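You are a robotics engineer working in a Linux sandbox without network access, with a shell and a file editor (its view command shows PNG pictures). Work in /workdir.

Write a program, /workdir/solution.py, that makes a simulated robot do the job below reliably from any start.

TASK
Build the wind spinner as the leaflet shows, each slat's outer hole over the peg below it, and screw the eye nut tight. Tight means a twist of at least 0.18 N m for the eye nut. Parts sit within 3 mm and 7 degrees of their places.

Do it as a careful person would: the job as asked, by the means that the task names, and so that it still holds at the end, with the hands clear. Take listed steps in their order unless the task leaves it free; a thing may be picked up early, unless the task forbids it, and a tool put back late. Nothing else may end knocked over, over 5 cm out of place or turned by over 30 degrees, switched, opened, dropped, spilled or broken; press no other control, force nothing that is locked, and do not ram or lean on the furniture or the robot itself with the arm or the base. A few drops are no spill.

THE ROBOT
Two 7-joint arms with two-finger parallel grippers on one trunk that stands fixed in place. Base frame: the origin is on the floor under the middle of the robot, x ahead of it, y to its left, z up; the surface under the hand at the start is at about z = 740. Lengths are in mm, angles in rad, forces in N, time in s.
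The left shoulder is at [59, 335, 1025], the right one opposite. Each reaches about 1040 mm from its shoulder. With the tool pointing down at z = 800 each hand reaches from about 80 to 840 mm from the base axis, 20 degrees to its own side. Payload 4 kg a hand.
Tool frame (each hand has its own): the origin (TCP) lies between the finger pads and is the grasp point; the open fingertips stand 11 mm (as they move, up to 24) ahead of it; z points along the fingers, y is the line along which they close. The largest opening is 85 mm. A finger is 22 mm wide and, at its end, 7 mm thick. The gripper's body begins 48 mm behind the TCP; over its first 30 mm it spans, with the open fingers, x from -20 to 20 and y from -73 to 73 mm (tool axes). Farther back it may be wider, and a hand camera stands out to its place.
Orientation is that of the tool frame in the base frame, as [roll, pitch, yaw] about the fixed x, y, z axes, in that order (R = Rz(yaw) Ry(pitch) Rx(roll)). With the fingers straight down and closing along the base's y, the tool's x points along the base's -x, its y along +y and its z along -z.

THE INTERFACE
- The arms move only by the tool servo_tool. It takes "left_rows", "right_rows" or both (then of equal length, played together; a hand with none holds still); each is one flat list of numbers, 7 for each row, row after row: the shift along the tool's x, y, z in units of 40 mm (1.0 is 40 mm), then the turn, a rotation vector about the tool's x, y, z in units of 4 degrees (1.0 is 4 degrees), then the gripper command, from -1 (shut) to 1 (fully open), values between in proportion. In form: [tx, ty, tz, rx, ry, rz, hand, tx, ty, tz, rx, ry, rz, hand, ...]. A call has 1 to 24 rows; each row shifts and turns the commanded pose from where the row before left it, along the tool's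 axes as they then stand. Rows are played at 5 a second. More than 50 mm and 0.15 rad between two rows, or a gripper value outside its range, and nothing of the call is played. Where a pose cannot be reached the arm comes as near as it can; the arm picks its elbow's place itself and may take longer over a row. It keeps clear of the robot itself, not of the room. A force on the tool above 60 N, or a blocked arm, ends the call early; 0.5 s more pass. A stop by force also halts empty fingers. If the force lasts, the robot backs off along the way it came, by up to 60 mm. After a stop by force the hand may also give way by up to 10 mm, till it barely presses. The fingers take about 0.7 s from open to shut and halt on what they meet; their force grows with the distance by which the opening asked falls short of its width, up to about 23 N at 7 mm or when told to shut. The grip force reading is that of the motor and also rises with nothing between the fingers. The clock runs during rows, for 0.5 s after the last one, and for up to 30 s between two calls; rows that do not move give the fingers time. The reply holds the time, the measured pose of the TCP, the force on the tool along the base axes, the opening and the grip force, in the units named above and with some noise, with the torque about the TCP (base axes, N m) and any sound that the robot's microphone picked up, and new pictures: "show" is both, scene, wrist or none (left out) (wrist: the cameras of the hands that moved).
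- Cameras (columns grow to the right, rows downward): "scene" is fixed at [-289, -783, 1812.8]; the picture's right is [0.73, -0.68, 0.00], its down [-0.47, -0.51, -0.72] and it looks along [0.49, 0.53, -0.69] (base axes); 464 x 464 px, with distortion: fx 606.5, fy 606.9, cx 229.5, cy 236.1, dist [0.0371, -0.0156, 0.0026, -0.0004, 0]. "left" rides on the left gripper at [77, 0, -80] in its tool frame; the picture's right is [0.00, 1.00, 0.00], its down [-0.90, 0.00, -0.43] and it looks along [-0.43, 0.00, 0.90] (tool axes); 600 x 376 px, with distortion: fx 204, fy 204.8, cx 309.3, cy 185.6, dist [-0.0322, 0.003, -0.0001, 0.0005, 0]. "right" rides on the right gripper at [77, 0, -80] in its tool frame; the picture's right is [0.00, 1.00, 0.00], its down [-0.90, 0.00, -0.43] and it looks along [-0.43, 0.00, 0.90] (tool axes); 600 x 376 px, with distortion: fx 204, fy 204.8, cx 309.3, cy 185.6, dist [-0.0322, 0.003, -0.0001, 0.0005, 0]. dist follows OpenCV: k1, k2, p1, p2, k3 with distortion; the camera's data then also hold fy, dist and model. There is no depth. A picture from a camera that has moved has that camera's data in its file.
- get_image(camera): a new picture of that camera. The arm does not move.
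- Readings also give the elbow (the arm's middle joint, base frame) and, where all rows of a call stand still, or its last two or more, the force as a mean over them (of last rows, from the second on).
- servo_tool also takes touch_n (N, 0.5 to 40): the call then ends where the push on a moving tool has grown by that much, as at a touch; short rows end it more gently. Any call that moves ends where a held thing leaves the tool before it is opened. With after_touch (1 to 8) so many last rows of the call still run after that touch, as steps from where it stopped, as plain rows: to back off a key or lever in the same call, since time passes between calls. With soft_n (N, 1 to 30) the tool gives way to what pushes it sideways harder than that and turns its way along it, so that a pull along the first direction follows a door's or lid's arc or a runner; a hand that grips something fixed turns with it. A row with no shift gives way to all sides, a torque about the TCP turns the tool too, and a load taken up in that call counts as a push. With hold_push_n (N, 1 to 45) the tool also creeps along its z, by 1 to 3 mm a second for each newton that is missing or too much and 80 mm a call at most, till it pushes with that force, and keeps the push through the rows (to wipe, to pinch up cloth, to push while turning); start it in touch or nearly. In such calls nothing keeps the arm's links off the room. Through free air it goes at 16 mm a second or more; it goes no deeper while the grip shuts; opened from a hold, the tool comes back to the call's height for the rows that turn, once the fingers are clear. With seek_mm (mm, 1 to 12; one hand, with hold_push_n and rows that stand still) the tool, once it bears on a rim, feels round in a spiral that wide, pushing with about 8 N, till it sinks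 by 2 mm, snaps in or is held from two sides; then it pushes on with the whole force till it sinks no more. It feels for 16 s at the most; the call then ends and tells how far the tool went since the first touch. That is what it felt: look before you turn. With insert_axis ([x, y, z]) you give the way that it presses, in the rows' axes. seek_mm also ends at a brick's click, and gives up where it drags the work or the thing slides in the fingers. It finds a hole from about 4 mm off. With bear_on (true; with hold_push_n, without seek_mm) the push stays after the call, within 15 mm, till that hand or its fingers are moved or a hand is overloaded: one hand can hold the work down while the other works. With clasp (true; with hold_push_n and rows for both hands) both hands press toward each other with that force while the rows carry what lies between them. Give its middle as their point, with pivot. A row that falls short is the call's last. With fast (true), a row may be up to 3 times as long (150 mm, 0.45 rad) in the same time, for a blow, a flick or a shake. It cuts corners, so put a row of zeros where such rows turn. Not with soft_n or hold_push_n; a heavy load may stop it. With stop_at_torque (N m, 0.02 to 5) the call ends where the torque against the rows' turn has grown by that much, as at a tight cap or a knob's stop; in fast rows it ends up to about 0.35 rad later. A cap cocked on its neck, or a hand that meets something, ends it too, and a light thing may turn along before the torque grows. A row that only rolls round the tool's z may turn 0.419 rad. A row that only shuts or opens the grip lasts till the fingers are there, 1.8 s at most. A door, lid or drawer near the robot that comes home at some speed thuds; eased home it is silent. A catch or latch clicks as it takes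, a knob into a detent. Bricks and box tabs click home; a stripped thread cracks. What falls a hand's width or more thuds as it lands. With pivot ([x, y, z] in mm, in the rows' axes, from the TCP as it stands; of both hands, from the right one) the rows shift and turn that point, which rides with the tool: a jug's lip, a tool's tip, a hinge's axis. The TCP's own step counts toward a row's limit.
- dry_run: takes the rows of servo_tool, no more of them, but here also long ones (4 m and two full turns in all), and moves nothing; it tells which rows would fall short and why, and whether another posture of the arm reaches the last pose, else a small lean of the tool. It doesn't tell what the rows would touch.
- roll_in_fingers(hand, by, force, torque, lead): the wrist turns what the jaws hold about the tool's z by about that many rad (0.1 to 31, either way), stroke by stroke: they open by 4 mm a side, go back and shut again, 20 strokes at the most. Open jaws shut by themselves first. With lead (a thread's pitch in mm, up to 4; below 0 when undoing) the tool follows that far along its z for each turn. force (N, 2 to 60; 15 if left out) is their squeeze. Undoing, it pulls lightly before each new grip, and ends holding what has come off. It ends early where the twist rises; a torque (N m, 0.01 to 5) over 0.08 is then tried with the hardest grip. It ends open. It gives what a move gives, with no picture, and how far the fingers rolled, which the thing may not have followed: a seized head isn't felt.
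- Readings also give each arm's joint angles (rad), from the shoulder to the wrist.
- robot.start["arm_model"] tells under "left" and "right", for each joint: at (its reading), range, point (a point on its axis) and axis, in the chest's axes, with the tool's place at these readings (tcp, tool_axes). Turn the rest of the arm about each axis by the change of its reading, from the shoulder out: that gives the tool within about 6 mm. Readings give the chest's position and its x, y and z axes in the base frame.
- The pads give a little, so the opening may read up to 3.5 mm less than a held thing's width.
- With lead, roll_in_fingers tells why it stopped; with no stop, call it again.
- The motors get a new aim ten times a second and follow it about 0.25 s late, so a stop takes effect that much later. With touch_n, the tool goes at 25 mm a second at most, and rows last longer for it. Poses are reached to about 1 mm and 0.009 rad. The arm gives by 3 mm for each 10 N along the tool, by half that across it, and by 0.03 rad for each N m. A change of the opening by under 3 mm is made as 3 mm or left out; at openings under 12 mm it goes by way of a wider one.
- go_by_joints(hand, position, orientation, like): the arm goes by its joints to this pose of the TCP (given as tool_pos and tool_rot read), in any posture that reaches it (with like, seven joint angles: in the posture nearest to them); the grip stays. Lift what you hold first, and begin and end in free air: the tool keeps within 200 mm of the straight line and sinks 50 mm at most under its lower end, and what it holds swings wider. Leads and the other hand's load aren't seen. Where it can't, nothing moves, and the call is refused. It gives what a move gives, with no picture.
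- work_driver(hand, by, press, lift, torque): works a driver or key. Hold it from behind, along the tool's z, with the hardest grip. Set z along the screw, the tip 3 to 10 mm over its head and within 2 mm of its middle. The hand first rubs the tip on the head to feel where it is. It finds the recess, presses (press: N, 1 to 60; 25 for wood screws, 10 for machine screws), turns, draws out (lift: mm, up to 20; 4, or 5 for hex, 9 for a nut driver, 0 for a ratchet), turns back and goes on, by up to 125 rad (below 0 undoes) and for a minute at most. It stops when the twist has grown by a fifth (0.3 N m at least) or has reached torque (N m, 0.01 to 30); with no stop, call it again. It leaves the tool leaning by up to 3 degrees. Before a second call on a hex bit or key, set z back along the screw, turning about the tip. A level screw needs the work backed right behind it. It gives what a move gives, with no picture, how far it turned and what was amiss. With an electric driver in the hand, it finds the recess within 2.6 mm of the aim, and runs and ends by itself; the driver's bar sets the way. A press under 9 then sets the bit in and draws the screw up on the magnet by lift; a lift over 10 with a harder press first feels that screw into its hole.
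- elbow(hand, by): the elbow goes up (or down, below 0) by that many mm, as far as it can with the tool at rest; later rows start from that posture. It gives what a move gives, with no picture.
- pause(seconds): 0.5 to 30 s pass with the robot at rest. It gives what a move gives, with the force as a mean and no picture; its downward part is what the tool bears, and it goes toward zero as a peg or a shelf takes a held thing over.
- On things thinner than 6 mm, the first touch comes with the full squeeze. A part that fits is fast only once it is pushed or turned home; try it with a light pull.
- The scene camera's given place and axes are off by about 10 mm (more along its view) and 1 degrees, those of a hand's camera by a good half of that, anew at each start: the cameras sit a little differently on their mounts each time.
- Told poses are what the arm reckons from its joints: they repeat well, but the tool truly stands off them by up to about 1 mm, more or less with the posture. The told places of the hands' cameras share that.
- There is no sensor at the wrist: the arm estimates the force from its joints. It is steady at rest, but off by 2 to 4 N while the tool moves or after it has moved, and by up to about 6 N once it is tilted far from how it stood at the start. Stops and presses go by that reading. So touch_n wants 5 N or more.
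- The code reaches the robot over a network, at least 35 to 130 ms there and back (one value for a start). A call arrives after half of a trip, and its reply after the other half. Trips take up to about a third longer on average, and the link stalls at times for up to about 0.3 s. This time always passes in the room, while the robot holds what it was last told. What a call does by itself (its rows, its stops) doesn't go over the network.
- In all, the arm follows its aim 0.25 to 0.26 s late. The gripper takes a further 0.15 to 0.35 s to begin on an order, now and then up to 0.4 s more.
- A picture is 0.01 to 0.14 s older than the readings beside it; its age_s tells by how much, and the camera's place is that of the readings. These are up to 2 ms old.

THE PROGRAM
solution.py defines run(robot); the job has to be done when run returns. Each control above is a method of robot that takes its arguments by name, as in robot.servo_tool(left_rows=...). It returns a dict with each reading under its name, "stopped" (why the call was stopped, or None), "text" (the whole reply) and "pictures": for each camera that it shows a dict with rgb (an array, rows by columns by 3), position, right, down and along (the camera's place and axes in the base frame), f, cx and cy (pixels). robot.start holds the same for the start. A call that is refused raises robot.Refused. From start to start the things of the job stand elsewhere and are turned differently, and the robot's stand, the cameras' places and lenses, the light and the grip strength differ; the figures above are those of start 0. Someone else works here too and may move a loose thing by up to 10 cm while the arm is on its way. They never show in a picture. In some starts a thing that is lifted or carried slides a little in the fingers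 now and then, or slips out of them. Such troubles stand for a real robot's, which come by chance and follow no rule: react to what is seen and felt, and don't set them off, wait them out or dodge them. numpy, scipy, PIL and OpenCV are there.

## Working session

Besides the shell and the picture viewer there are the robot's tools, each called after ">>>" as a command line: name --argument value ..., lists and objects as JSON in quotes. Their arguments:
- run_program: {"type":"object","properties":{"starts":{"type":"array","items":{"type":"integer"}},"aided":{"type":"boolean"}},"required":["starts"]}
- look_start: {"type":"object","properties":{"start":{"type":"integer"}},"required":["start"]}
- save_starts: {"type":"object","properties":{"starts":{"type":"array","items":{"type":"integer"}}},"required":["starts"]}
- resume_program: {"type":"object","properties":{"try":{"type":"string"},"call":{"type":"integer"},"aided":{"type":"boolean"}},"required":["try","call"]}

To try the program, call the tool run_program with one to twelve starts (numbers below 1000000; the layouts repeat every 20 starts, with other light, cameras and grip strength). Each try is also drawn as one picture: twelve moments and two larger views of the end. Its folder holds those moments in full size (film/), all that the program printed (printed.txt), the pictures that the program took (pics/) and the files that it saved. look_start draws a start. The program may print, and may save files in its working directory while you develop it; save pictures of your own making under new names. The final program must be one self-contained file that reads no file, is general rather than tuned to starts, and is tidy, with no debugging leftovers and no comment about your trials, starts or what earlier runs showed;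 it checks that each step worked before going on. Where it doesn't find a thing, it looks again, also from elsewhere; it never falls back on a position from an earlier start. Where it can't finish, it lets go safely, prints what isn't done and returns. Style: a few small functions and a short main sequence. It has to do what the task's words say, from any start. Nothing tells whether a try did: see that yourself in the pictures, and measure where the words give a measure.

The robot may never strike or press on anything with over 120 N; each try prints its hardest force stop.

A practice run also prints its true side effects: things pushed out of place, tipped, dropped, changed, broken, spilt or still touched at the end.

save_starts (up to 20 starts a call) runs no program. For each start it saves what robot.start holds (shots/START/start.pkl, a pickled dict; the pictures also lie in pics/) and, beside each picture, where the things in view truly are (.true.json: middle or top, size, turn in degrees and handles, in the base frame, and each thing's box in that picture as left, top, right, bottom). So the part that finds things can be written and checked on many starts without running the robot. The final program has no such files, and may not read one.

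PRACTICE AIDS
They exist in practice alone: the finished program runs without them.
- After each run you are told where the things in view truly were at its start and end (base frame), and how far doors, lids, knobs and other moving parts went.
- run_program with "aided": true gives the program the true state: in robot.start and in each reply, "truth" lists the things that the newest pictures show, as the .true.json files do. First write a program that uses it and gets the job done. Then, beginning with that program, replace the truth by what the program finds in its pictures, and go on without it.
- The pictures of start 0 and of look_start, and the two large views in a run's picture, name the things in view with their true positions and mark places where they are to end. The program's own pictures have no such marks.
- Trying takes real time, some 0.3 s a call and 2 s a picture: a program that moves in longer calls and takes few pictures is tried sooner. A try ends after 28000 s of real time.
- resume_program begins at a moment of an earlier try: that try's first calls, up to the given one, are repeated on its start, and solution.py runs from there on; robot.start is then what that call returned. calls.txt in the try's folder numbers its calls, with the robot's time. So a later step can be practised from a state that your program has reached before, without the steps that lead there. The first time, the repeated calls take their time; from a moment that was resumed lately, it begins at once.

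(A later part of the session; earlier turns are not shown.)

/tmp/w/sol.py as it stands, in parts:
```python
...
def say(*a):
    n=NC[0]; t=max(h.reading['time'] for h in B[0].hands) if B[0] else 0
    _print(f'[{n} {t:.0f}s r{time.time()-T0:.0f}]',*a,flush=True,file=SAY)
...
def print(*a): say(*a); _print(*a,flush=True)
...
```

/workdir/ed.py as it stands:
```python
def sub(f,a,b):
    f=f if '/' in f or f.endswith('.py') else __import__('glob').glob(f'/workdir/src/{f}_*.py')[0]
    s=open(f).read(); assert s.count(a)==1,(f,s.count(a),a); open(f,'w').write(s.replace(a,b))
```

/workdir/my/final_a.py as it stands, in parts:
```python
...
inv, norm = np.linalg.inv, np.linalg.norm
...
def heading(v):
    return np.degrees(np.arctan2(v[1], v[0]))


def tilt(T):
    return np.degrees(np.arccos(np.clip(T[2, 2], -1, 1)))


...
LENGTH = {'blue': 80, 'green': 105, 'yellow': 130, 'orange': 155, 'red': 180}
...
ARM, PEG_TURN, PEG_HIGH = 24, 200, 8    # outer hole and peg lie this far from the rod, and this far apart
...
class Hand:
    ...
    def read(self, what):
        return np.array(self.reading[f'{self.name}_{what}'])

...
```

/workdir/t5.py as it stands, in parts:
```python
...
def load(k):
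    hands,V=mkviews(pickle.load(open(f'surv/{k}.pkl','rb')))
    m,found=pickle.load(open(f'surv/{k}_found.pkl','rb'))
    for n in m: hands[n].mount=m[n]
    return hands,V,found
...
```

```bash
cd /workdir && cp my/final_a.py solution.py; cut -c1-230 runs/053_start410/say.txt | head -220
```

```text
[30 1278s r87]    inspect False NOT STACKED
[30 1278s r88]    follow True rod moved [-0.5   0.02] rod-top [0.15 0.89] turn -0.2
[30 1278s r94] survey 3 of 3 foot [396.36  31.14 754.19] h27.8 t0.0 []
[30 1278s r94] blue [591.9  406.04 754.19] h94.3 t0.0 board [435.3   69.49 754.19] h-90.0 t0.0
[30 1278s r95] target way ('left', 6, 22, array([-27.38, -10.99,  41.32, -40.28, 150.32,   8.93]), np.float64(6.76591768363493))
[30 1278s r96]   pick blue [591.9  406.04 754.19] h94.3 t0.0 left lean 0 w28 op44 r9.8
[40 1318s r139]   picked True hover fix [-0.02  0.39 -0.13 -0.03  0.11 -0.06] l p[591.3 405.7 989.8] F[ 1.   0.6 -1.7] M[-0.22  0.16 -0.07] op28.5 gf24.4 
[41 1319s r141]    look 15 inhand [ 1.    1.   -0.41 -0.48 -0.92  0.24] ag 0.84
[41 1319s r141]   lay down
[49 1334s r163]   laid blue [395.17 228.21 754.19] h89.9 t0.0
[49 1334s r163]   pick blue [395.17 228.21 754.19] h89.9 t0.0 left lean 25 w6 op22 r4.4
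[58 1349s r185]   picked True hover fix [-0.1   0.18 -0.1  -0.06 -0.08  0.07] l p[420.9 174.5 989.3] F[ 0.7 -0.3 -0.2] M[-0.02 -0.04 -0.07] op6.0 gf21.9 
[59 1350s r187]    look 18 inhand [ 0.54  0.95 -0.01 -0.15 -0.51 -0.74] ag 0.94
[65 1366s r202] down 2.672059596978834 l p[703.6 429.5 780.2] F[ 0.5 -0.4  1.5] M[ 0.06  0.02 -0.12] op6.0 gf22.4 
[70 1373s r207] ==== placed
[101 1461s r279]    inspect False NOT STACKED
[101 1461s r280]    follow True rod moved [-0.12 -0.04] rod-top [0.06 0.77] turn -0.0
[101 1461s r285]    inspect False NOT STACKED
[132 1606s r397]    inspect False NOT STACKED
[132 1606s r398]    follow True rod moved [0.01 0.04] rod-top [0.07 0.81] turn 0.0
[132 1606s r403]    inspect False NOT STACKED
[132 1606s r415] survey 3 of 3 foot [396.33  31.21 754.19] h27.8 t0.0 ['blue [726.17 414.85 739.19] h-59.3 t0.0']
[132 1606s r415] == step 9 blue
[132 1606s r417]   pick blue [726.17 414.85 739.19] h-59.3 t0.0 left lean 25 w6 op22 r6.8
[143 1667s r449]   picked True hover fix [ 0.69  0.88 -0.04  0.09 -0.1  -0.06] l p[673.5 429.3 989.4] F[ 1.   0.8 -1.9] M[-0.12 -0.22 -0.35] op6.0 gf21.4 
[144 1668s r451]    look 49 inhand [ 0.05  1.81 -0.04  0.47 -0.35 -0.26] ag 0.92
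[144 1668s r451]   lay down
[154 1691s r477]   laid blue [396.26 230.27 754.19] h90.1 t0.0
[154 1691s r477] == step 9 blue
[154 1691s r478]   pick blue [396.26 230.27 754.19] h90.1 t0.0 left lean 0 w28 op44 r9.8
[163 1709s r492]   picked True hover fix [-0.21 -1.34  0.14  0.01  0.07 -0.01] l p[397.4 232.6 990.1] F[-0.8 -0.3 -1.1] M[ 0.04 -0.2  -0.13] op27.9 gf23.8 
[165 1713s r498]    look 52 inhand [-1.27 -0.02 -2.12  0.21 -0.17 -0.12] ag 0.88
[167 1715s r501]    look 53 inhand [ 0.28 -0.06 -4.17 -0.11 -0.81 -0.02] ag 0.89
[167 1715s r501]    follow True rod moved [-0.73 -0.88] rod-top [-0.34 -0.16] turn 0.2
[170 1719s r505]    on rod; probe [0. 0.] l p[398.7  33.2 956.3] F[ 0.1  1.2 -0.5] M[-0.03 -0.02  0.  ] op27.9 gf23.9 
[193 1748s r803] Trying again: the part does not sink to its place.
[196 1752s r821]   lay down
[206 1770s r842]   laid blue [395.16 229.94 754.19] h90.2 t0.0
[237 1857s r892]    inspect False NOT STACKED
[237 1857s r892]    follow True rod moved [-1.73  1.  ] rod-top [0.39 0.83] turn -3.0
[237 1857s r897]    inspect False NOT STACKED
[237 1857s r905] survey 3 of 3 foot [393.54  31.32 754.19] h25.0 t0.0 []
[237 1857s r905] == step 9 blue
[237 1857s r906]   pick blue [394.64 230.38 754.19] h90.2 t0.0 left lean 25 w28 op44 r9.6
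[247 1908s r944]   picked True hover fix [-0.64 -0.84  0.05  0.03  0.1  -0.04] l p[395.3 272.2 990.5] F[-0.1  0.3 -1. ] M[-0.18  0.1  -0.14] op27.9 gf24.2 
[249 1912s r949]    look 70 inhand [-0.74  0.02  0.57 -0.23 -0.24 -0.19] ag 0.84
[251 1915s r953]    look 71 inhand [-0.2   0.08  0.18  0.12  0.02 -0.09] ag 0.83
[251 1915s r953]    follow True rod moved [-1.18 -0.69] rod-top [0.14 0.22] turn 0.2
[253 1918s r960]    on rod; probe [0. 0.] l p[403.9  36.9 952.6] F[ 1.5 -0.9  0.4] M[-0.05  0.11  0.05] op27.9 gf24.3 
[267 1939s r1154] Trying again: the part does not sink to its place.
[269 1943s r1194]   lay down
[279 1960s r1220]   laid blue [395.06 229.92 754.19] h90.3 t0.0
[310 2046s r1292]    inspect False NOT STACKED
[310 2046s r1292]    follow True rod moved [-1.87  0.48] rod-top [0.53 0.59] turn -3.6
[310 2046s r1295]    inspect False NOT STACKED
[310 2046s r1299] survey 3 of 3 foot [390.36  31.35 754.19] h21.7 t0.0 []
[310 2046s r1299] == step 9 blue
[310 2046s r1300]   pick blue [394.48 230.46 754.19] h90.3 t0.0 left lean 0 w28 op44 r9.6
[320 2083s r1337]   picked True hover fix [ 0.24  0.44 -0.05 -0.01 -0.01 -0.03] l p[393.4 228.4 989.9] F[-1.6  0.2 -0.1] M[-0.15 -0.4  -0.1 ] op27.9 gf23.6 
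[322 2087s r1343]    look 88 inhand [-0.43  1.18 -0.69 -0.88 -0.36 -0.14] ag 0.92
[324 2090s r1348]    look 89 inhand [0.3  0.13 0.25 0.05 0.11 0.11] ag 0.88
[324 2090s r1348]    follow True rod moved [-0.85  0.44] rod-top [-0.01  0.1 ] turn 0.2
[326 2094s r1360]    on rod; probe [0. 0.] l p[389.2  30.1 950.7] F[-1.3  0.6  1.4] M[-0.07 -0.29 -0.03] op27.9 gf23.8 
[341 2114s r1609]    set down; calls 15 height 3.8 l p[388.5  30.1 922.9] F[-1.4  3.   1.4] M[-0.4  -0.5  -0.04] op27.9 gf24.1 stopped in row 5 (left hand): the force on the tool changed by as much as was asked; the commanded pose
[345 2118s r1621]    see blue [-1.11 -0.31  3.6  -0.08  5.14  0.19] 0.95
[346 2119s r1621] == step 10 bead
[346 2119s r1623]   pick bead [555.37 269.67 754.19] h0.0 t0.0 left lean 0 w30 op46 r9.9
[357 2139s r1647]   picked True hover fix [ 0.53  0.41 -0.17 -0.01 -0.01 -0.  ] l p[555.5 270.2 990.5] F[-0.8  1.3 -0.2] M[-0.12 -0.22 -0.25] op30.0 gf23.9 
[361 2154s r1664]    look 92 inhand [ 0.7  -0.22  0.77  0.29 -1.6   0.  ] ag 0.91
[363 2156s r1667]    look 93 inhand [ 0.03  0.17 -0.26 -0.07  0.42  0.  ] ag 0.86
[363 2156s r1667]    follow True rod moved [-0.82 -2.65] rod-top [-0.96  0.18] turn 3.1
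[365 2160s r1672]    on rod; probe [0. 0.] l p[389.4  30.4 950.7] F[-1.7  1.4  1.1] M[-0.14 -0.3  -0.04] op30.0 gf23.3 
[377 2177s r1834] Trying again: the part does not sink to its place.
[379 2180s r1844]   lay down
[384 2192s r1866]       borne -0.01
[388 2196s r1870]   laid bead [394.22 229.41 754.19] h-135.0 t0.0
[419 2281s r1946]    inspect False NOT STACKED
[419 2281s r1947]    follow True rod moved [1.27 1.32] rod-top [-0.44  1.83] turn 2.5
[419 2281s r1949]    inspect False NOT STACKED
[419 2281s r1955] survey 2 of 2 foot [390.94  29.12 754.19] h27.4 t0.0 []
[419 2281s r1955] == step 10 bead
[419 2281s r1958]   pick bead [394.08 229.86 754.19] h0.0 t0.0 left lean 0 w30 op46 r9.8
[429 2322s r1986]   picked True hover fix [ 0.02  0.47  0.01 -0.07  0.01 -0.  ] l p[394.1 230.5 990.1] F[-0.2  0.8 -1.4] M[-0.17 -0.18 -0.1 ] op30.0 gf23.5 
[430 2322s r1991]   stopped: go_by_joints stopped (left hand): the held thing left the tool; the commanded pose is now the measured one
[430 2322s r1991]   TEXT ['heard: thud']
[430 2327s r1991] Trying again: the part has slipped out of the fingers.
[462 2409s r2069]    inspect False NOT STACKED
[462 2409s r2070]    follow True rod moved [-0.22 -0.08] rod-top [-0.67  2.12] turn 0.3
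[462 2409s r2073]    inspect False NOT STACKED
[462 2409s r2079] survey 2 of 2 foot [390.95  28.75 754.19] h27.7 t0.0 []
[462 2409s r2079] == step 10 bead
[462 2409s r2081]   pick bead [424.24 172.16 754.19] h0.0 t0.0 left lean 0 w30 op46 r9.7
[472 2459s r2113]   picked True hover fix [ 0.41 -0.15 -0.12  0.02  0.04 -0.  ] l p[424.7 172.3 990.2] F[-0.6  1.7 -0.5] M[-0.37 -0.2  -0.22] op29.1 gf23.7 
[474 2471s r2122]    look 125 inhand [ 1.   -1.41  0.14 -0.5   0.35 -0.  ] ag 0.74
[476 2474s r2125]    look 126 inhand [ 0.53  0.   -0.51 -0.1   0.2   0.  ] ag 0.79
[476 2474s r2125]    follow False rod moved [0. 0.] rod-top [-0.67  2.12] turn 0.0
[476 2474s r2125]    follow False rod moved [0. 0.] rod-top [-0.67  2.12] turn 0.0
[476 2474s r2125] Trying again: the spinner is not where it was.
[477 2476s r2127]   lay down
[484 2490s r2151]       borne 0.13
[489 2496s r2156]   laid bead [395.88 230.57 754.19] h-135.0 t0.0
[520 2576s r2224]    inspect False NOT STACKED
[520 2576s r2225]    follow True rod moved [-0.09 -0.33] rod-top [-0.48  1.25] turn -0.9
[520 2576s r2228]    inspect False NOT STACKED
[520 2576s r2235] survey 2 of 2 foot [390.67  29.28 754.19] h26.8 t0.0 []
[520 2576s r2235] == step 10 bead
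[520 2576s r2237]   pick bead [396.29 230.36 754.19] h0.0 t0.0 left lean 0 w30 op46 r9.8
[530 2621s r2271]   picked True hover fix [-0.52  0.14 -0.15 -0.03  0.01  0.  ] l p[395.8 230.7 990.1] F[-1.1  0.7  1.4] M[-0.16 -0.27 -0.13] op29.1 gf23.5 
[532 2624s r2276]    look 143 inhand [-0.96 -0.49 -0.58  0.84  0.05 -0.01] ag 0.95
[534 2626s r2279]    look 144 inhand [-0.08 -0.07  0.14 -0.1  -0.47  0.01] ag 0.92
[534 2626s r2279]    follow True rod moved [-0.54  2.86] rod-top [1.21 0.16] turn -7.3
[534 2626s r2279] Trying again: the part has moved too far in the fingers.
[535 2628s r2281]   lay down
[542 2643s r2296]       borne 0.07
[547 2649s r2300]   laid bead [393.55 229.55 754.19] h-135.0 t0.0
[576 2724s r2358]    inspect False NOT STACKED
[576 2724s r2358]    follow True rod moved [ 0.77 -2.48] rod-top [-0.34  1.67] turn 7.2
[576 2724s r2361]    inspect False NOT STACKED
[576 2724s r2365] survey 2 of 2 foot [390.75  29.25 754.19] h26.6 t0.0 []
[576 2724s r2365] == step 10 bead
[576 2724s r2367]   pick bead [393.2  228.72 754.19] h0.0 t0.0 left lean 0 w30 op46 r9.8
[587 2766s r2403]   picked True hover fix [-0.08 -0.28 -0.14  0.01 -0.03  0.  ] l p[394.5 228.8 989.8] F[-1.2  1.   0.7] M[-0.23 -0.17 -0.09] op29.1 gf24.3 
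[589 2771s r2407]    look 161 inhand [ 0.49  0.12  0.22 -0.01  0.96 -0.  ] ag 0.88
[591 2774s r2410]    look 162 inhand [-0.2   0.04  0.33  0.05  0.1  -0.  ] ag 0.88
[591 2774s r2411]    follow True rod moved [-1.02 -1.46] rod-top [-0.85 -0.04] turn -1.1
[593 2777s r2418]    on rod; probe [0. 0.] l p[389.   29.4 950.7] F[-0.6 -0.2  0.8] M[ 0.06 -0.17  0.03] op29.1 gf23.9 
[605 2794s r2559] Trying again: the part does not sink to its place.
[607 2798s r2570]   lay down
[612 2819s r2597]       borne 0.12
[616 2823s r2601]   laid bead [393.57 229.99 754.19] h-135.0 t0.0
[647 2902s r2646]    inspect False NOT STACKED
[647 2902s r2647]    follow True rod moved [1.15 1.39] rod-top [-0.39  1.33] turn 0.6
[647 2902s r2653]    inspect False NOT STACKED
[647 2902s r2666] survey 2 of 2 foot [390.93  29.52 754.19] h26.2 t0.0 []
[647 2902s r2666] == step 10 bead
[647 2902s r2671]   pick bead [393.4  229.5  754.19] h0.0 t0.0 left lean 0 w30 op46 r9.8
[657 2953s r2692]   picked True hover fix [ 0.18 -0.54 -0.15 -0.02 -0.03  0.  ] l p[392.8 229.2 989.1] F[-0.1  1.7 -0.5] M[-0.24 -0.08 -0.14] op27.9 gf23.8 
[659 2962s r2700]    look 179 inhand [1.33 0.3  1.7  0.42 0.51 0.  ] ag 0.77
[661 2964s r2703]    look 180 inhand [ 0.15 -0.43  0.13  0.38 -0.03  0.  ] ag 0.74
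[661 2964s r2704]    follow False rod moved [0. 0.] rod-top [-0.39  1.33] turn 0.0
[661 2964s r2704]    follow False rod moved [0. 0.] rod-top [-0.39  1.33] turn 0.0
[661 2964s r2707] Trying again: the spinner is not where it was.
[662 2968s r2710]   lay down
[667 2978s r2724]       borne 0.1
[671 2983s r2727]   laid bead [394.6  230.83 754.19] h-135.0 t0.0
[702 3062s r2776]    inspect False NOT STACKED
[702 3062s r2777]    follow True rod moved [-0.05 -0.24] rod-top [-0.33  1.39] turn -0.3
[702 3062s r2783]    inspect False NOT STACKED
[702 3062s r2791] survey 2 of 2 foot [390.82  29.22 754.19] h25.9 t0.0 []
[702 3062s r2791] == step 10 bead
[702 3062s r2794]   pick bead [394.93 230.49 754.19] h0.1 t0.0 left lean 0 w30 op46 r9.8
[712 3115s r2813]   picked True hover fix [ 0.83 -0.01 -0.15  0.01 -0.01 -0.  ] l p[395.6 230.4 989.6] F[-0.8  1.5  0.4] M[-0.25 -0.18 -0.09] op27.6 gf24.0 
[716 3122s r2818]    look 197 inhand [ 0.67 -0.94  0.2  -0.66 -0.85  0.  ] ag 0.9
[718 3124s r2821]    look 198 inhand [-0.06  0.11  0.13 -0.23 -0.09  0.  ] ag 0.94
[718 3124s r2821]    follow True rod moved [-0.86 -0.01] rod-top [-0.67  1.21] turn -1.9
[720 3127s r2827]    on rod; probe [0. 0.] l p[390.4  31.  950.3] F[0.2 0.5 0.5] M[-0.13 -0.19 -0.05] op27.6 gf23.9 
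[732 3145s r2958] Trying again: the part does not sink to its place.
[734 3148s r2972]   lay down
[739 3161s r2989]       borne 0.06
[743 3166s r2993]   laid bead [394.63 229.66 754.19] h-135.0 t0.0
[774 3249s r3046]    inspect False NOT STACKED
[774 3249s r3047]    follow True rod moved [1.18 0.45] rod-top [-0.74  1.75] turn 4.5
[774 3249s r3052]    inspect False NOT STACKED
[774 3249s r3062] survey 2 of 2 foot [391.56  29.29 754.19] h28.5 t0.0 []
[774 3249s r3062] == step 10 bead
[774 3249s r3065]   pick bead [394.69 229.95 754.19] h0.0 t0.0 left lean 0 w30 op46 r9.7
[784 3292s r3093]   picked True hover fix [-0.19  0.46 -0.14 -0.04  0.   -0.  ] l p[393.8 231.  989.6] F[-0.9  2.   1.7] M[-0.3  -0.12 -0.2 ] op27.9 gf23.9 
[786 3302s r3102]    look 215 inhand [-0.03 -1.12  0.18  0.37 -0.02 -0.  ] ag 0.9
[788 3305s r3105]    look 216 inhand [ 0.35  0.05  0.29  0.03  0.18 -0.  ] ag 0.94
[788 3305s r3105]    follow True rod moved [-0.83 -1.6 ] rod-top [-0.85 -0.15] turn -2.1
[790 3308s r3117]     touch -0.3 l p[389.5  27.6 959.5] F[-0.3  0.6  0.7] M[-0.1   0.04 -0.09] op27.9 gf24.0 stopped in row 7 (left hand): the force on the tool changed by as much as was asked; the commanded pose now lies on the r
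[793 3312s r3132]    on rod; probe [1.4 0. ] l p[388.4  29.7 950.8] F[-0.4  0.9  0.3] M[-0.26 -0.22  0.02] op27.9 gf23.9 
[808 3331s r3300] Trying again: the part does not sink to its place.
[811 3336s r3315]   lay down
[818 3350s r3336]       borne 0.12
[822 3354s r3340]   laid bead [394.76 231.01 754.19] h-135.0 t0.0
[853 3444s r3402]    inspect False NOT STACKED
[853 3444s r3403]    follow True rod moved [-2.26 -0.26] rod-top [-0.33  1.37] turn -2.3
[853 3444s r3407]    inspect False NOT STACKED
[853 3444s r3415] survey 2 of 2 foot [388.06  27.81 754.19] h24.1 t0.0 []
[853 3444s r3415] == step 10 bead
[853 3444s r3417]   pick bead [393.99 231.03 754.19] h0.0 t0.0 left lean 0 w30 op46 r9.2
[863 3488s r3439]   picked True hover fix [-0.1   0.77 -0.06 -0.03  0.02  0.  ] l p[393.8 231.6 990.8] F[0.  1.8 0.3] M[-0.28 -0.05 -0.23] op27.6 gf23.8 
[865 3500s r3450]    look 233 inhand [ 0.15  0.12  0.83  1.2  -1.04 -0.  ] ag 0.93
[867 3502s r3452]    look 234 inhand [ 0.02 -0.35 -0.18 -0.15  0.33 -0.  ] ag 0.9
[867 3502s r3452]    follow True rod moved [-1.13 -1.52] rod-top [-0.73 -0.44] turn -2.1
[869 3506s r3461]    on rod; probe [-0.  0.] l p[386.6  27.7 950.5] F[-0.8  2.3  0.9] M[-0.33 -0.21 -0.09] op27.6 gf24.1 
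[881 3522s r3613] Trying again: the part does not sink to its place.
[883 3526s r3624]   lay down
[888 3537s r3646]       borne 0.11
[892 3542s r3650]   laid bead [395.21 229.52 754.19] h-135.0 t0.0
[923 3630s r3716]    inspect False NOT STACKED
[923 3630s r3717]    follow True rod moved [1.13 1.03] rod-top [-0.45  1.65] turn 1.7
[923 3630s r3724]    inspect False NOT STACKED
[923 3630s r3737] survey 2 of 2 foot [388.17  27.04 754.19] h23.7 t0.0 []
[923 3630s r3737] == step 10 bead
[923 3630s r3741]   pick bead [394.67 229.79 754.19] h0.0 t0.0 left lean 0 w30 op46 r9.2
[933 3676s r3774]   picked True hover fix [-0.29 -0.16 -0.14 -0.03  0.01  0.  ] l p[394.6 230.1 990.7] F[-1.1  0.1  2. ] M[-0.03 -0.23 -0.22] op27.6 gf23.7 
[935 3683s r3783]    look 251 inhand [ 0.41 -0.43  0.52  1.    0.92 -0.01] ag 0.97
[937 3686s r3787]    look 252 inhand [-0.07  0.01  0.16 -0.04 -0.14  0.  ] ag 0.9
[937 3686s r3787]    follow True rod moved [-0.95 -1.33] rod-top [-0.75 -0.21] turn -2.0
[939 3689s r3794]    on rod; probe [0. 0.] l p[386.   27.3 950.8] F[-0.2  2.   2.3] M[-0.27 -0.11  0.  ] op27.6 gf23.5 
[951 3706s r3930] Trying again: the part does not sink to its place.
[953 3709s r3936]   lay down
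[960 3732s r3959]       borne -0.04
[964 3736s r3962]   laid bead [394.3  230.78 754.19] h-135.0 t0.0
[964 3736s r3962] halt too much went wrong
```

View /workdir/runs/053_start410/film.png

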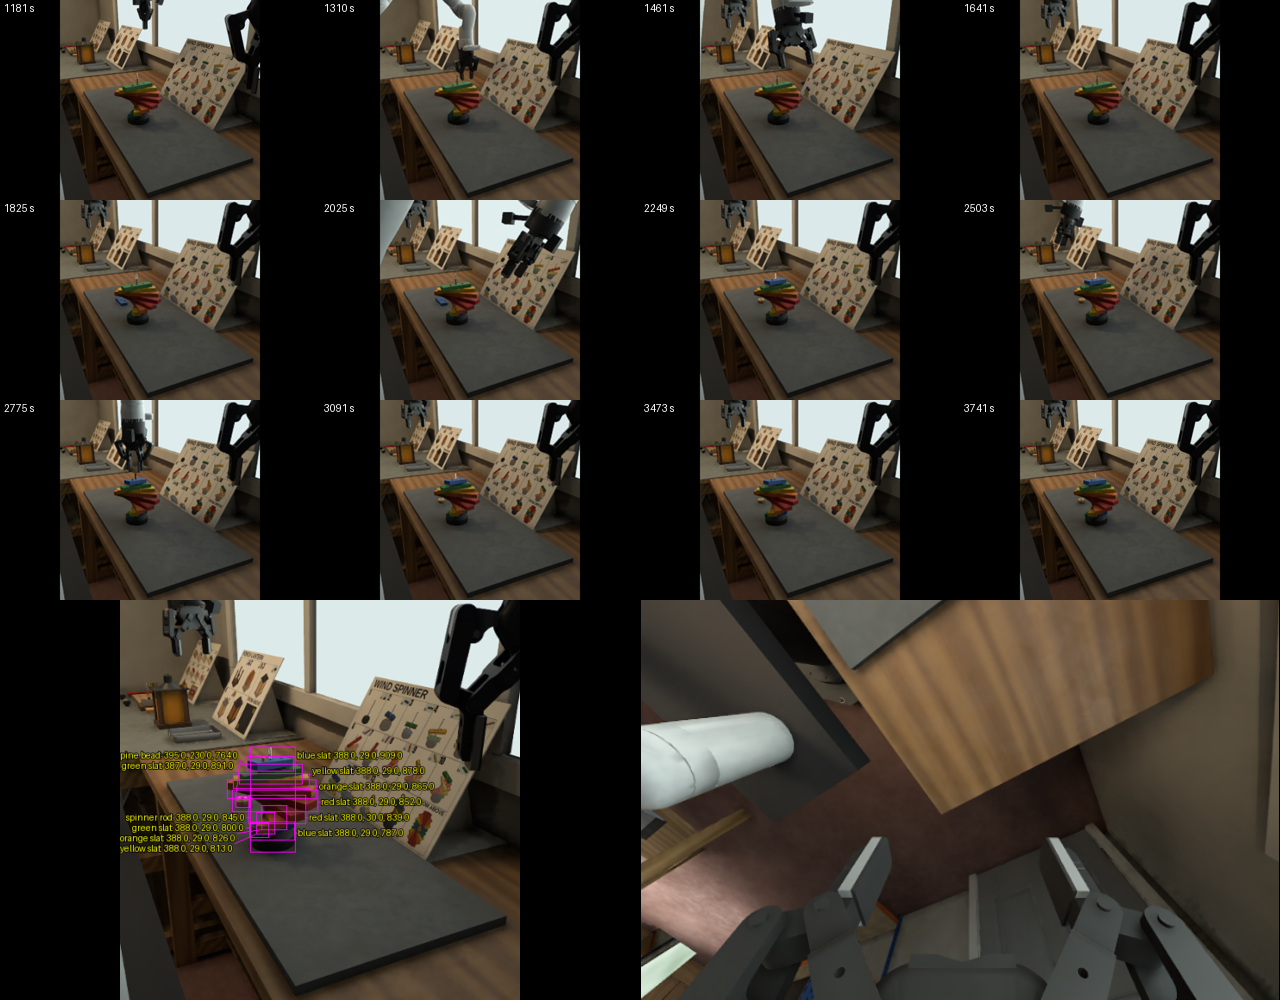

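```bash
cd /workdir && for r in runs/04[0-7]_start*; do k=${r##*start}; f=shots/$k/pics/000_scene.true.json; [ -f $r/say.txt ] && [ -f $f ] && echo $r $(grep -m1 survey $r/say.txt | grep -o 'foot \[[^]]*\] h[-0-9.]*') truth $(python -c "
import json;print([t['yaw'] for t in json.load(open('$f'))['things'] if 'rod' in t['name']])"); done | head; python - <<'E'
import glob,re,numpy as np
R=[]
for f in sorted(glob.glob('/workdir/runs/0[34]*_start*/say.txt')):
    for l in open(f):
        m=re.search(r'see (\w+) \[([^\]]*)\] ([\d.]+)',l)
        if m and m[1] not in('nut','bead'):
            v=np.array(m[2].split(),float); R.append((np.hypot(v[3],v[4]),v[2],v[5],float(m[3]),m[1],f.split('/')[3],l[:12]))
print(len(R)); a=np.array([r[:3] for r in R])
for n,c in zip(('tilt','dz','yaw'),a.T): print(n,np.percentile(abs(c),[50,90,99,100]).round(2))
for r in sorted(R,reverse=True)[:14]: print(np.round(r[:4],2),r[4:])
print()
for r in sorted(R,key=lambda r:-r[1])[:10]: print(np.round(r[:4],2),r[4:])
H=[]
for f in sorted(glob.glob('/workdir/runs/0[34]*_start*/say.txt')):
    H+=[(float(m[1]),f.split('/')[3]) for l in open(f) for m in [re.search(r'set down; calls \d+ height ([-\d.]+)',l)] if m]
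print(len(H),np.percentile([h[0] for h in H],[0,1,50,90,99,100]),sorted(H)[-10:])
E
```

```text
runs/044_start229 foot [457.75 -28.18 753.88] h-63.9 truth [116.0]
runs/044_start232 foot [486.28 169.86 754.25] h-34.2 truth [145.0]
runs/044_start239 foot [376.52 92.94 754.5 ] h-133.2 truth [46.0]
runs/044_start250 foot [397.85 33.82 754.65] h-152.4 truth [28.0]
runs/044_start271 foot [396.54 135.29 754.15] h-104.5 truth [75.0]
runs/044_start288 foot [406.88 118.39 754.57] h-96.6 truth [81.0]
runs/045_start232 truth [145.0]
runs/046_start232 truth [145.0]
runs/047_start232 truth [145.0]
281
tilt [0.26 0.55 1.23 2.05]
dz [0.46 1.2  2.13 2.71]
yaw [0.14 0.33 0.69 1.97]
[2.05 2.24 0.6  0.93] ('blue', '038_start86', '[453 1026s r')
[ 1.38 -0.75  0.28  0.88] ('green', '034_start55', '[294 644s r9')
[1.36 1.32 0.57 0.87] ('blue', '034_start44', '[339 736s r1')
[1.2  0.62 0.33 0.99] ('blue', '034_start55', '[54 150s r24')
[1.06 0.98 0.17 0.96] ('blue', '044_start288', '[338 795s r1')
[ 0.89 -0.16  0.08  0.95] ('green', '037_start61', '[293 812s r4')
[ 0.85  1.09 -0.02  0.95] ('green', '034_start63', '[307 644s r9')
[ 0.78 -0.91  0.27  0.95] ('blue', '034_start79', '[86 304s r34')
[ 0.78 -0.24 -0.22  0.95] ('blue', '037_start62', '[72 182s r21')
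[ 0.76 -0.31  0.04  1.  ] ('blue', '038_start116', '[562 1632s r')
[ 0.75  2.11 -0.01  0.96] ('yellow', '038_start86', '[385 917s r1')
[ 0.75 -0.12  0.05  1.  ] ('red', '038_start90', '[219 547s r8')
[ 0.72 -0.33  0.21  0.95] ('blue', '044_start250', '[88 310s r40')
[0.71 0.88 0.86 0.98] ('blue', '037_start70', '[90 321s r97')

[0.22 2.71 0.17 1.  ] ('yellow', '034_start79', '[140 416s r4')
[2.05 2.24 0.6  0.93] ('blue', '038_start86', '[453 1026s r')
[ 0.28  2.19 -0.04  1.  ] ('yellow', '044_start239', '[141 441s r5')
[ 0.75  2.11 -0.01  0.96] ('yellow', '038_start86', '[385 917s r1')
[0.06 2.08 0.22 0.92] ('blue', '034_start79', '[448 1145s r')
[0.54 2.07 0.07 0.98] ('yellow', '034_start73', '[274 578s r8')
[0.29 1.63 0.23 0.97] ('orange', '034_start79', '[165 459s r5')
[0.27 1.55 0.3  1.  ] ('yellow', '038_start77', '[243 543s r9')
[ 0.03  1.54 -0.15  0.99] ('yellow', '044_start87', '[105 259s r4')
[ 0.51  1.52 -0.14  1.  ] ('yellow', '034_start73', '[126 300s r4')
307 [-2.7 -1.7  0.   0.9  2.4  2.7] [(1.6, '034_start63'), (1.6, '038_start85'), (1.6, '044_start239'), (2.0, '037_start70'), (2.1, '034_start79'), (2.4, '034_start51'), (2.4, '034_start63'), (2.4, '044_start229'), (2.5, '034_start79'), (2.7, '037_start96')]
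```

```bash
cd /workdir && python - <<'E'
from ed import sub
sub('f',"""        askew = part.T[2, 3] > seat[2, 3] + PEG_HIGH / 2 or abs(heading((inv(seat) @ part.T)[:, 0])) > 5
        if part.name == 'nut' or part.name in LENGTH and askew:""",
"""        on_peg = part.T[2, 3] > seat[2, 3] + PEG_HIGH / 2 or tilt(part.T) > 3.5
        askew = abs(heading((inv(seat) @ part.T)[:, 0])) > 5
        if part.name == 'nut' or part.name in LENGTH and (on_peg or askew):""")
E
cat src/[a-y]_*.py > solution.py && python -c "import ast;ast.parse(open('solution.py').read())" && python -m pyflakes solution.py 2>&1 | head; awk 'length>120' solution.py | wc -l; diff my/final_a.py solution.py; cp solution.py my/final_b.py; cp -r src my/src_bak7; md5sum solution.py
```

```text
python3.13: No module named pyflakes
0
168c168,169
< ARM, PEG_TURN, PEG_HIGH = 24, 200, 8    # outer hole and peg lie this far from the rod, and this far apart
---
> ARM, PEG_TURN = 24, 200             # outer hole and peg lie this far from the rod, and this far apart
> PEG_WIDE, PEG_HIGH = 6, 8
287,290c288,292
<         for yaw, (x, z, lean) in itertools.product(range(0, 360, 90), ((0, 1.5, 0), (0, 3, 0), (5, 1, 25))):
<             grasps.append(pinch(pose(self.peg) @ turn('z', yaw) @ shift(x, 0, z), 6, lean))
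<         for roll, yaw in itertools.product(range(0, 360, 20), (90, -90)) if self.length < 85 else ():
<             grasps.append(pinch(middle @ turn('xz', roll, yaw) @ shift(z=-4), self.length))
---
>         holds = (0, 1.5, 0), (0, 3, 0), (5, 1, 25), (6, 1, 35)
>         for yaw, (x, z, lean) in itertools.product(range(0, 360, 30), holds):
>             grasps.append(pinch(pose(self.peg) @ turn('z', yaw) @ shift(x, 0, z), PEG_WIDE, lean))
>         for roll, yaw, z in itertools.product(range(0, 360, 20), (90, -90), (-4, -1)) if self.length < 85 else ():
>             grasps.append(pinch(middle @ turn('xz', roll, yaw) @ shift(z=z), self.length))
1040c1042
<         """All that a hand must miss on its way to the part."""
---
>         """All that a hand must miss on its way to the part. Only the fingertips may come close to a wall."""
1042,1044c1044,1046
<         others = boxes_of(other for other in self.loose if other is not part)
<         return [table, *grown(self.board.boxes(), [2, 2, 0]), *self.covers()[1:], *grown(self.backdrop()[1:], 22),
<                 *grown(others, [1.5, 1.5, 0.5])]
---
>         walls = [(raised(T, up), half + margin) for T, half in self.backdrop()[1:] for up, margin in ((0, 9), (85, 22))]
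>         others = grown(boxes_of(other for other in self.loose if other is not part), [1.5, 1.5, 0.5])
>         return [table, *grown(self.board.boxes(), [2, 2, 0]), *self.covers()[1:], *walls, *others]
1137,1138c1139,1141
<         askew = part.T[2, 3] > seat[2, 3] + PEG_HIGH / 2 or abs(heading((inv(seat) @ part.T)[:, 0])) > 5
<         if part.name == 'nut' or part.name in LENGTH and askew:
---
>         on_peg = part.T[2, 3] > seat[2, 3] + PEG_HIGH / 2 or tilt(part.T) > 3.5
>         askew = abs(heading((inv(seat) @ part.T)[:, 0])) > 5
>         if part.name == 'nut' or part.name in LENGTH and (on_peg or askew):
1260c1263
<     """Grasps are the surer the nearer the fingertips come to the part's middle."""
---
>     """Grasps are the surer the nearer the fingertips come to the part's middle. A peg gives little hold."""
1263c1266
<     return min(tip_reach(grasp.width) - z, 4) / 4 - abs(x) / 40
---
>     return -2 if grasp.width == PEG_WIDE else min(tip_reach(grasp.width) - z, 4) / 4 - abs(x) / 40
1273c1276
<         if not -0.75 < A[:3, 2] @ B[:3, 2] < 0.5 or other.width == 6:
---
>         if not -0.75 < A[:3, 2] @ B[:3, 2] < 0.5 or other.width == PEG_WIDE:
95c9839ce1047339117cb6c8bdcb298b  solution.py
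```

>>> run_program --starts '[416,417,418,419,420,421,422,423]'

```text
start 416: the program ran to its end; ended at 1252 s after 534 calls; force stops 0; side effects: none; picture: runs/054_start416/film.png
truly, at the start (base frame, mm): spinner rod middle [476.0, 130.0, 845.0], turned 43.0 degrees; blue slat middle [658.0, 405.0, 762.0], turned -179.0 degrees; green slat middle [372.0, -176.0, 765.0], turned 84.0 degrees; yellow slat middle [634.0, 497.0, 757.0], turned 146.0 degrees; orange slat middle [546.0, -200.0, 765.0], turned -90.0 degrees; red slat middle [505.0, 338.0, 765.0], turned -109.0 degrees; red slat middle [426.0, -190.0, 765.0], turned -90.0 degrees; orange slat middle [366.0, 340.0, 765.0], turned -90.0 degrees; yellow slat middle [606.0, -180.0, 765.0], turned 90.0 degrees; green slat middle [642.0, 324.0, 765.0], turned -5.0 degrees; blue slat middle [486.0, -170.0, 765.0], turned -90.0 degrees; pine bead middle [606.0, 270.0, 764.0], turned -90.0 degrees; eye nut middle [535.0, 20.0, 764.0], turned -53.0 degrees; grey work board middle [486.0, 70.0, 747.0], turned -90.0 degrees; wind spinner leaflet middle [748.0, 70.0, 873.0], turned -90.0 degrees
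truly, at the end (base frame, mm): spinner rod middle [477.0, 130.0, 845.0], turned 37.0 degrees; blue slat middle [477.0, 130.0, 904.0], turned 38.0 degrees; green slat middle [477.0, 130.0, 891.0], turned -162.0 degrees; yellow slat middle [477.0, 130.0, 878.0], turned -2.0 degrees; orange slat middle [478.0, 130.0, 865.0], turned 158.0 degrees; red slat middle [478.0, 130.0, 839.0], turned 118.0 degrees; red slat middle [477.0, 130.0, 852.0], turned -42.0 degrees; orange slat middle [478.0, 130.0, 826.0], turned -82.0 degrees; yellow slat middle [478.0, 130.0, 813.0], turned 78.0 degrees; green slat middle [478.0, 130.0, 800.0], turned -122.0 degrees; blue slat middle [477.0, 130.0, 787.0], turned 37.0 degrees; pine bead middle [477.0, 130.0, 916.0], turned -77.0 degrees; eye nut middle [477.0, 130.0, 947.0], turned -116.0 degrees
The wind spinner is built and its eye nut is tight.

start 417: the program ran to its end; ended at 1200 s after 533 calls; force stops 0; side effects: none; picture: runs/054_start417/film.png
truly, at the start (base frame, mm): spinner rod middle [399.0, 0.0, 845.0], turned -122.0 degrees; blue slat middle [513.0, 377.0, 765.0], turned -11.0 degrees; green slat middle [309.0, -277.0, 765.0], turned 90.0 degrees; yellow slat middle [367.0, 233.0, 765.0], turned -90.0 degrees; orange slat middle [489.0, -286.0, 765.0], turned -90.0 degrees; red slat middle [427.0, 243.0, 765.0], turned 90.0 degrees; red slat middle [369.0, -277.0, 765.0], turned -90.0 degrees; orange slat middle [294.0, 268.0, 765.0], turned -107.0 degrees; yellow slat middle [549.0, -266.0, 765.0], turned 90.0 degrees; green slat middle [564.0, 270.0, 765.0], turned 8.0 degrees; blue slat middle [429.0, -257.0, 765.0], turned -90.0 degrees; pine bead middle [547.0, 184.0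, 764.0], turned -90.0 degrees; eye nut middle [295.0, -169.0, 764.0], turned 71.0 degrees; grey work board middle [428.0, -17.0, 747.0], turned -90.0 degrees; wind spinner leaflet middle [698.0, -30.0, 873.0], turned -90.0 degrees
truly, at the end (base frame, mm): spinner rod middle [402.0, 1.0, 845.0], turned -127.0 degrees; blue slat middle [402.0, 1.0, 904.0], turned -127.0 degrees; green slat middle [402.0, 1.0, 800.0], turned 73.0 degrees; yellow slat middle [402.0, 1.0, 813.0], turned -87.0 degrees; orange slat middle [402.0, 1.0, 865.0], turned -7.0 degrees; red slat middle [402.0, 1.0, 839.0], turned -47.0 degrees; red slat middle [402.0, 1.0, 852.0], turned 153.0 degrees; orange slat middle [402.0, 1.0, 826.0], turned 113.0 degrees; yellow slat middle [402.0, 1.0, 878.0], turned -167.0 degrees; green slat middle [402.0, 1.0, 891.0], turned 33.0 degrees; blue slat middle [402.0, 0.0, 787.0], turned -127.0 degrees; pine bead middle [402.0, 1.0, 916.0], turned 164.0 degrees; eye nut middle [402.0, 1.0, 947.0], turned 172.0 degrees
Trying again: the orange part is not where it was.
The wind spinner is built and its eye nut is tight.

start 418: the program ran to its end; ended at 1219 s after 542 calls; force stops 0; side effects: none; picture: runs/054_start418/film.png
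truly, at the start (base frame, mm): spinner rod middle [416.0, -29.0, 845.0], turned 52.0 degrees; blue slat middle [551.0, 294.0, 765.0], turned -168.0 degrees; green slat middle [322.0, -390.0, 765.0], turned -80.0 degrees; yellow slat middle [376.0, 170.0, 765.0], turned -90.0 degrees; orange slat middle [496.0, -350.0, 765.0], turned -90.0 degrees; red slat middle [432.0, 268.0, 765.0], turned -87.0 degrees; red slat middle [376.0, -340.0, 765.0], turned -90.0 degrees; orange slat middle [316.0, 190.0, 765.0], turned -90.0 degrees; yellow slat middle [556.0, -330.0, 765.0], turned 90.0 degrees; green slat middle [535.0, 189.0, 765.0], turned 20.0 degrees; blue slat middle [442.0, -360.0, 765.0], turned 72.0 degrees; pine bead middle [556.0, 120.0, 764.0], turned -90.0 degrees; eye nut middle [327.0, -226.0, 764.0], turned -101.0 degrees; wind spinner leaflet middle [698.0, -80.0, 873.0], turned -90.0 degrees; grey work board middle [436.0, -80.0, 747.0], turned -90.0 degrees
truly, at the end (base frame, mm): spinner rod middle [416.0, -27.0, 845.0], turned 50.0 degrees; blue slat middle [416.0, -27.0, 904.0], turned 48.0 degrees; green slat middle [416.0, -27.0, 891.0], turned -151.0 degrees; yellow slat middle [416.0, -27.0, 813.0], turned 90.0 degrees; orange slat middle [416.0, -27.0, 865.0], turned 169.0 degrees; red slat middle [416.0, -27.0, 839.0], turned 129.0 degrees; red slat middle [416.0, -27.0, 852.0], turned -31.0 degrees; orange slat middle [416.0, -27.0, 826.0], turned -71.0 degrees; yellow slat middle [416.0, -27.0, 878.0], turned 9.0 degrees; green slat middle [416.0, -27.0, 800.0], turned -110.0 degrees; blue slat middle [416.0, -27.0, 787.0], turned 50.0 degrees; pine bead middle [416.0, -26.0, 916.0], turned -157.0 degrees; eye nut middle [416.0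, -27.0, 947.0], turned 161.0 degrees; scrap tray middle [458.0, 810.0, 752.0], turned -90.0 degrees
Trying again: the fingers do not get round the blue part.
The wind spinner is built and its eye nut is tight.

start 419: the program ran to its end; ended at 1796 s after 685 calls; force stops 0; side effects: none; picture: runs/054_start419/film.png
truly, at the start (base frame, mm): spinner rod middle [377.0, 93.0, 845.0], turned 46.0 degrees; blue slat middle [544.0, 329.0, 765.0], turned -173.0 degrees; green slat middle [297.0, -225.0, 765.0], turned -62.0 degrees; yellow slat middle [375.0, 420.0, 765.0], turned 91.0 degrees; orange slat middle [496.0, -200.0, 765.0], turned -90.0 degrees; red slat middle [443.0, 398.0, 765.0], turned 84.0 degrees; red slat middle [376.0, -190.0, 765.0], turned -90.0 degrees; orange slat middle [316.0, 340.0, 765.0], turned -90.0 degrees; yellow slat middle [568.0, -220.0, 765.0], turned -95.0 degrees; green slat middle [616.0, 424.0, 756.0], turned 93.0 degrees; blue slat middle [436.0, -170.0, 765.0], turned -90.0 degrees; pine bead middle [556.0, 270.0, 764.0], turned -90.0 degrees; eye nut middle [452.0, -61.0, 764.0], turned 162.0 degrees; grey work board middle [436.0, 70.0, 747.0], turned -90.0 degrees; wind spinner leaflet middle [698.0, 70.0, 873.0], turned -90.0 degrees
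truly, at the end (base frame, mm): spinner rod middle [380.0, 90.0, 845.0], turned 35.0 degrees; blue slat middle [380.0, 90.0, 904.0], turned 36.0 degrees; green slat middle [380.0, 91.0, 800.0], turned -124.0 degrees; yellow slat middle [380.0, 91.0, 813.0], turned 75.0 degrees; orange slat middle [381.0, 91.0, 865.0], turned 156.0 degrees; red slat middle [381.0, 91.0, 852.0], turned -45.0 degrees; red slat middle [381.0, 91.0, 839.0], turned 116.0 degrees; orange slat middle [381.0, 91.0, 826.0], turned -84.0 degrees; yellow slat middle [381.0, 90.0, 878.0], turned -5.0 degrees; green slat middle [381.0, 90.0, 891.0], turned -165.0 degrees; blue slat middle [380.0, 91.0, 787.0], turned 35.0 degrees; pine bead middle [380.0, 90.0, 916.0], turned 130.0 degrees; eye nut middle [380.0, 90.0, 947.0], turned -102.0 degrees
Trying again: the green part is not where it was.
Trying again: the fingers did not close on the green part.
Trying again: the part has slipped out of the fingers.
The wind spinner is built and its eye nut is tight.

start 420: the program ran to its end; ended at 1176 s after 528 calls; force stops 0; side effects: none; picture: runs/054_start420/film.png
truly, at the start (base frame, mm): spinner rod middle [387.0, -35.0, 845.0], turned 86.0 degrees; blue slat middle [309.0, 307.0, 765.0], turned 113.0 degrees; green slat middle [266.0, -340.0, 765.0], turned 90.0 degrees; yellow slat middle [326.0, 170.0, 765.0], turned -90.0 degrees; orange slat middle [449.0, -449.0, 765.0], turned -10.0 degrees; red slat middle [386.0, 180.0, 765.0], turned 90.0 degrees; red slat middle [326.0, -340.0, 765.0], turned -90.0 degrees; orange slat middle [270.0, 174.0, 765.0], turned 81.0 degrees; yellow slat middle [506.0, -330.0, 765.0], turned 90.0 degrees; green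 slat middle [493.0, 251.0, 765.0], turned -48.0 degrees; blue slat middle [386.0, -320.0, 765.0], turned -90.0 degrees; pine bead middle [506.0, 120.0, 764.0], turned -90.0 degrees; eye nut middle [300.0, 26.0, 764.0], turned 140.0 degrees; wind spinner leaflet middle [648.0, -80.0, 873.0], turned -90.0 degrees; grey work board middle [386.0, -80.0, 747.0], turned -90.0 degrees
truly, at the end (base frame, mm): spinner rod middle [389.0, -32.0, 845.0], turned 83.0 degrees; blue slat middle [390.0, -32.0, 904.0], turned 83.0 degrees; green slat middle [390.0, -32.0, 891.0], turned -117.0 degrees; yellow slat middle [389.0, -32.0, 813.0], turned 124.0 degrees; orange slat middle [389.0, -32.0, 865.0], turned -156.0 degrees; red slat middle [389.0, -32.0, 839.0], turned 164.0 degrees; red slat middle [390.0, -32.0, 852.0], turned 4.0 degrees; orange slat middle [389.0, -32.0, 826.0], turned -36.0 degrees; yellow slat middle [390.0, -32.0, 878.0], turned 43.0 degrees; green slat middle [390.0, -32.0, 800.0], turned -77.0 degrees; blue slat middle [390.0, -32.0, 787.0], turned 84.0 degrees; pine bead middle [389.0, -32.0, 916.0], turned -170.0 degrees; eye nut middle [389.0, -32.0, 947.0], turned -60.0 degrees
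Trying again: the blue part is not where it was.
The wind spinner is built and its eye nut is tight.

start 421: the program ran to its end; ended at 1034 s after 473 calls; force stops 0; side effects: none; picture: runs/054_start421/film.png
truly, at the start (base frame, mm): spinner rod middle [425.0, -56.0, 845.0], turned 163.0 degrees; blue slat middle [576.0, 386.0, 750.0], turned 176.0 degrees; green slat middle [307.0, -261.0, 765.0], turned -82.0 degrees; yellow slat middle [376.0, 220.0, 765.0], turned -90.0 degrees; orange slat middle [501.0, -369.0, 765.0], turned 85.0 degrees; red slat middle [436.0, 230.0, 765.0], turned 90.0 degrees; red slat middle [376.0, -290.0, 765.0], turned -90.0 degrees; orange slat middle [294.0, 214.0, 765.0], turned 103.0 degrees; yellow slat middle [556.0, -280.0, 765.0], turned 90.0 degrees; green slat middle [495.0, 327.0, 765.0], turned 110.0 degrees; blue slat middle [436.0, -270.0, 765.0], turned -90.0 degrees; pine bead middle [556.0, 170.0, 764.0], turned -90.0 degrees; eye nut middle [313.0, 28.0, 764.0], turned 18.0 degrees; wind spinner leaflet middle [698.0, -30.0, 873.0], turned -90.0 degrees; grey work board middle [436.0, -30.0, 747.0], turned -90.0 degrees
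truly, at the end (base frame, mm): spinner rod middle [429.0, -51.0, 845.0], turned 151.0 degrees; blue slat middle [428.0, -50.0, 904.0], turned 151.0 degrees; green slat middle [428.0, -50.0, 800.0], turned -9.0 degrees; yellow slat middle [429.0, -50.0, 878.0], turned 111.0 degrees; orange slat middle [429.0, -50.0, 865.0], turned -89.0 degrees; red slat middle [429.0, -50.0, 852.0], turned 71.0 degrees; red slat middle [429.0, -50.0, 839.0], turned -129.0 degrees; orange slat middle [428.0, -50.0, 826.0], turned 31.0 degrees; yellow slat middle [428.0, -50.0, 813.0], turned -169.0 degrees; green slat middle [429.0, -50.0, 891.0], turned -49.0 degrees; blue slat middle [429.0, -50.0, 787.0], turned 151.0 degrees; pine bead middle [428.0, -50.0, 916.0], turned 81.0 degrees; eye nut middle [429.0, -51.0, 947.0], turned -104.0 degrees
The wind spinner is built and its eye nut is tight.

start 422: the program ran to its end; ended at 1317 s after 590 calls; force stops 0; side effects: none; picture: runs/054_start422/film.png
truly, at the start (base frame, mm): spinner rod middle [430.0, -29.0, 845.0], turned 142.0 degrees; blue slat middle [456.0, 395.0, 747.0], turned -178.0 degrees; green slat middle [361.0, -248.0, 765.0], turned 145.0 degrees; yellow slat middle [426.0, 220.0, 765.0], turned -90.0 degrees; orange slat middle [546.0, -346.0, 765.0], turned -99.0 degrees; red slat middle [614.0, 380.0, 764.0], turned 94.0 degrees; red slat middle [442.0, -292.0, 765.0], turned -90.0 degrees; orange slat middle [354.0, 256.0, 765.0], turned -84.0 degrees; yellow slat middle [606.0, -280.0, 765.0], turned 90.0 degrees; green slat middle [546.0, 210.0, 765.0], turned -90.0 degrees; blue slat middle [486.0, -270.0, 765.0], turned -90.0 degrees; pine bead middle [606.0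, 170.0, 764.0], turned -90.0 degrees; eye nut middle [568.0, 62.0, 764.0], turned 10.0 degrees; grey work board middle [486.0, -30.0, 747.0], turned -90.0 degrees; wind spinner leaflet middle [748.0, -30.0, 873.0], turned -90.0 degrees
truly, at the end (base frame, mm): spinner rod middle [431.0, -26.0, 845.0], turned 134.0 degrees; blue slat middle [432.0, -26.0, 904.0], turned 136.0 degrees; green slat middle [432.0, -26.0, 800.0], turned -24.0 degrees; yellow slat middle [431.0, -26.0, 813.0], turned 176.0 degrees; orange slat middle [432.0, -26.0, 865.0], turned -104.0 degrees; red slat middle [432.0, -26.0, 852.0], turned 56.0 degrees; red slat middle [432.0, -26.0, 839.0], turned -144.0 degrees; orange slat middle [432.0, -26.0, 826.0], turned 16.0 degrees; yellow slat middle [432.0, -26.0, 878.0], turned 96.0 degrees; green slat middle [432.0, -26.0, 891.0], turned -64.0 degrees; blue slat middle [432.0, -26.0, 787.0], turned 136.0 degrees; pine bead middle [432.0, -26.0, 916.0], turned 66.0 degrees; eye nut middle [431.0, -26.0, 947.0], turned -99.0 degrees
Trying again: the part has slipped in the fingers.
The wind spinner is built and its eye nut is tight.

start 423: the program ran to its end; ended at 1280 s after 558 calls; force stops 0; side effects: none; picture: runs/054_start423/film.png
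truly, at the start (base frame, mm): spinner rod middle [399.0, 192.0, 845.0], turned -173.0 degrees; blue slat middle [460.0, 432.0, 765.0], turned 47.0 degrees; green slat middle [266.0, -190.0, 765.0], turned 90.0 degrees; yellow slat middle [386.0, 315.0, 765.0], turned 127.0 degrees; orange slat middle [441.0, -173.0, 765.0], turned 84.0 degrees; red slat middle [566.0, 435.0, 750.0], turned -84.0 degrees; red slat middle [326.0, -190.0, 765.0], turned -90.0 degrees; orange slat middle [250.0, 287.0, 765.0], turned 81.0 degrees; yellow slat middle [506.0, -180.0, 765.0], turned 90.0 degrees; green slat middle [290.0, 430.0, 765.0], turned -163.0 degrees; blue slat middle [386.0, -170.0, 765.0], turned -90.0 degrees; pine bead middle [506.0, 270.0, 764.0], turned -90.0 degrees; eye nut middle [222.0, 158.0, 757.0], turned -76.0 degrees; wind spinner leaflet middle [648.0, 70.0, 873.0], turned -90.0 degrees; grey work board middle [386.0, 70.0, 747.0], turned -90.0 degrees
truly, at the end (base frame, mm): spinner rod middle [403.0, 190.0, 845.0], turned 171.0 degrees; green slat middle [403.0, 190.0, 891.0], turned -28.0 degrees; yellow slat middle [403.0, 190.0, 813.0], turned -148.0 degrees; orange slat middle [403.0, 190.0, 865.0], turned -68.0 degrees; red slat middle [403.0, 190.0, 839.0], turned -108.0 degrees; red slat middle [403.0, 191.0, 852.0], turned 92.0 degrees; orange slat middle [403.0, 190.0, 826.0], turned 52.0 degrees; yellow slat middle [403.0, 191.0, 878.0], turned 132.0 degrees; green slat middle [403.0, 190.0, 800.0], turned 12.0 degrees; blue slat middle [403.0, 190.0, 904.0], turned 173.0 degrees; pine bead middle [404.0, 190.0, 916.0], turned -124.0 degrees; eye nut middle [403.0, 190.0, 947.0], turned -57.0 degrees
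The wind spinner is built and its eye nut is tight.
```

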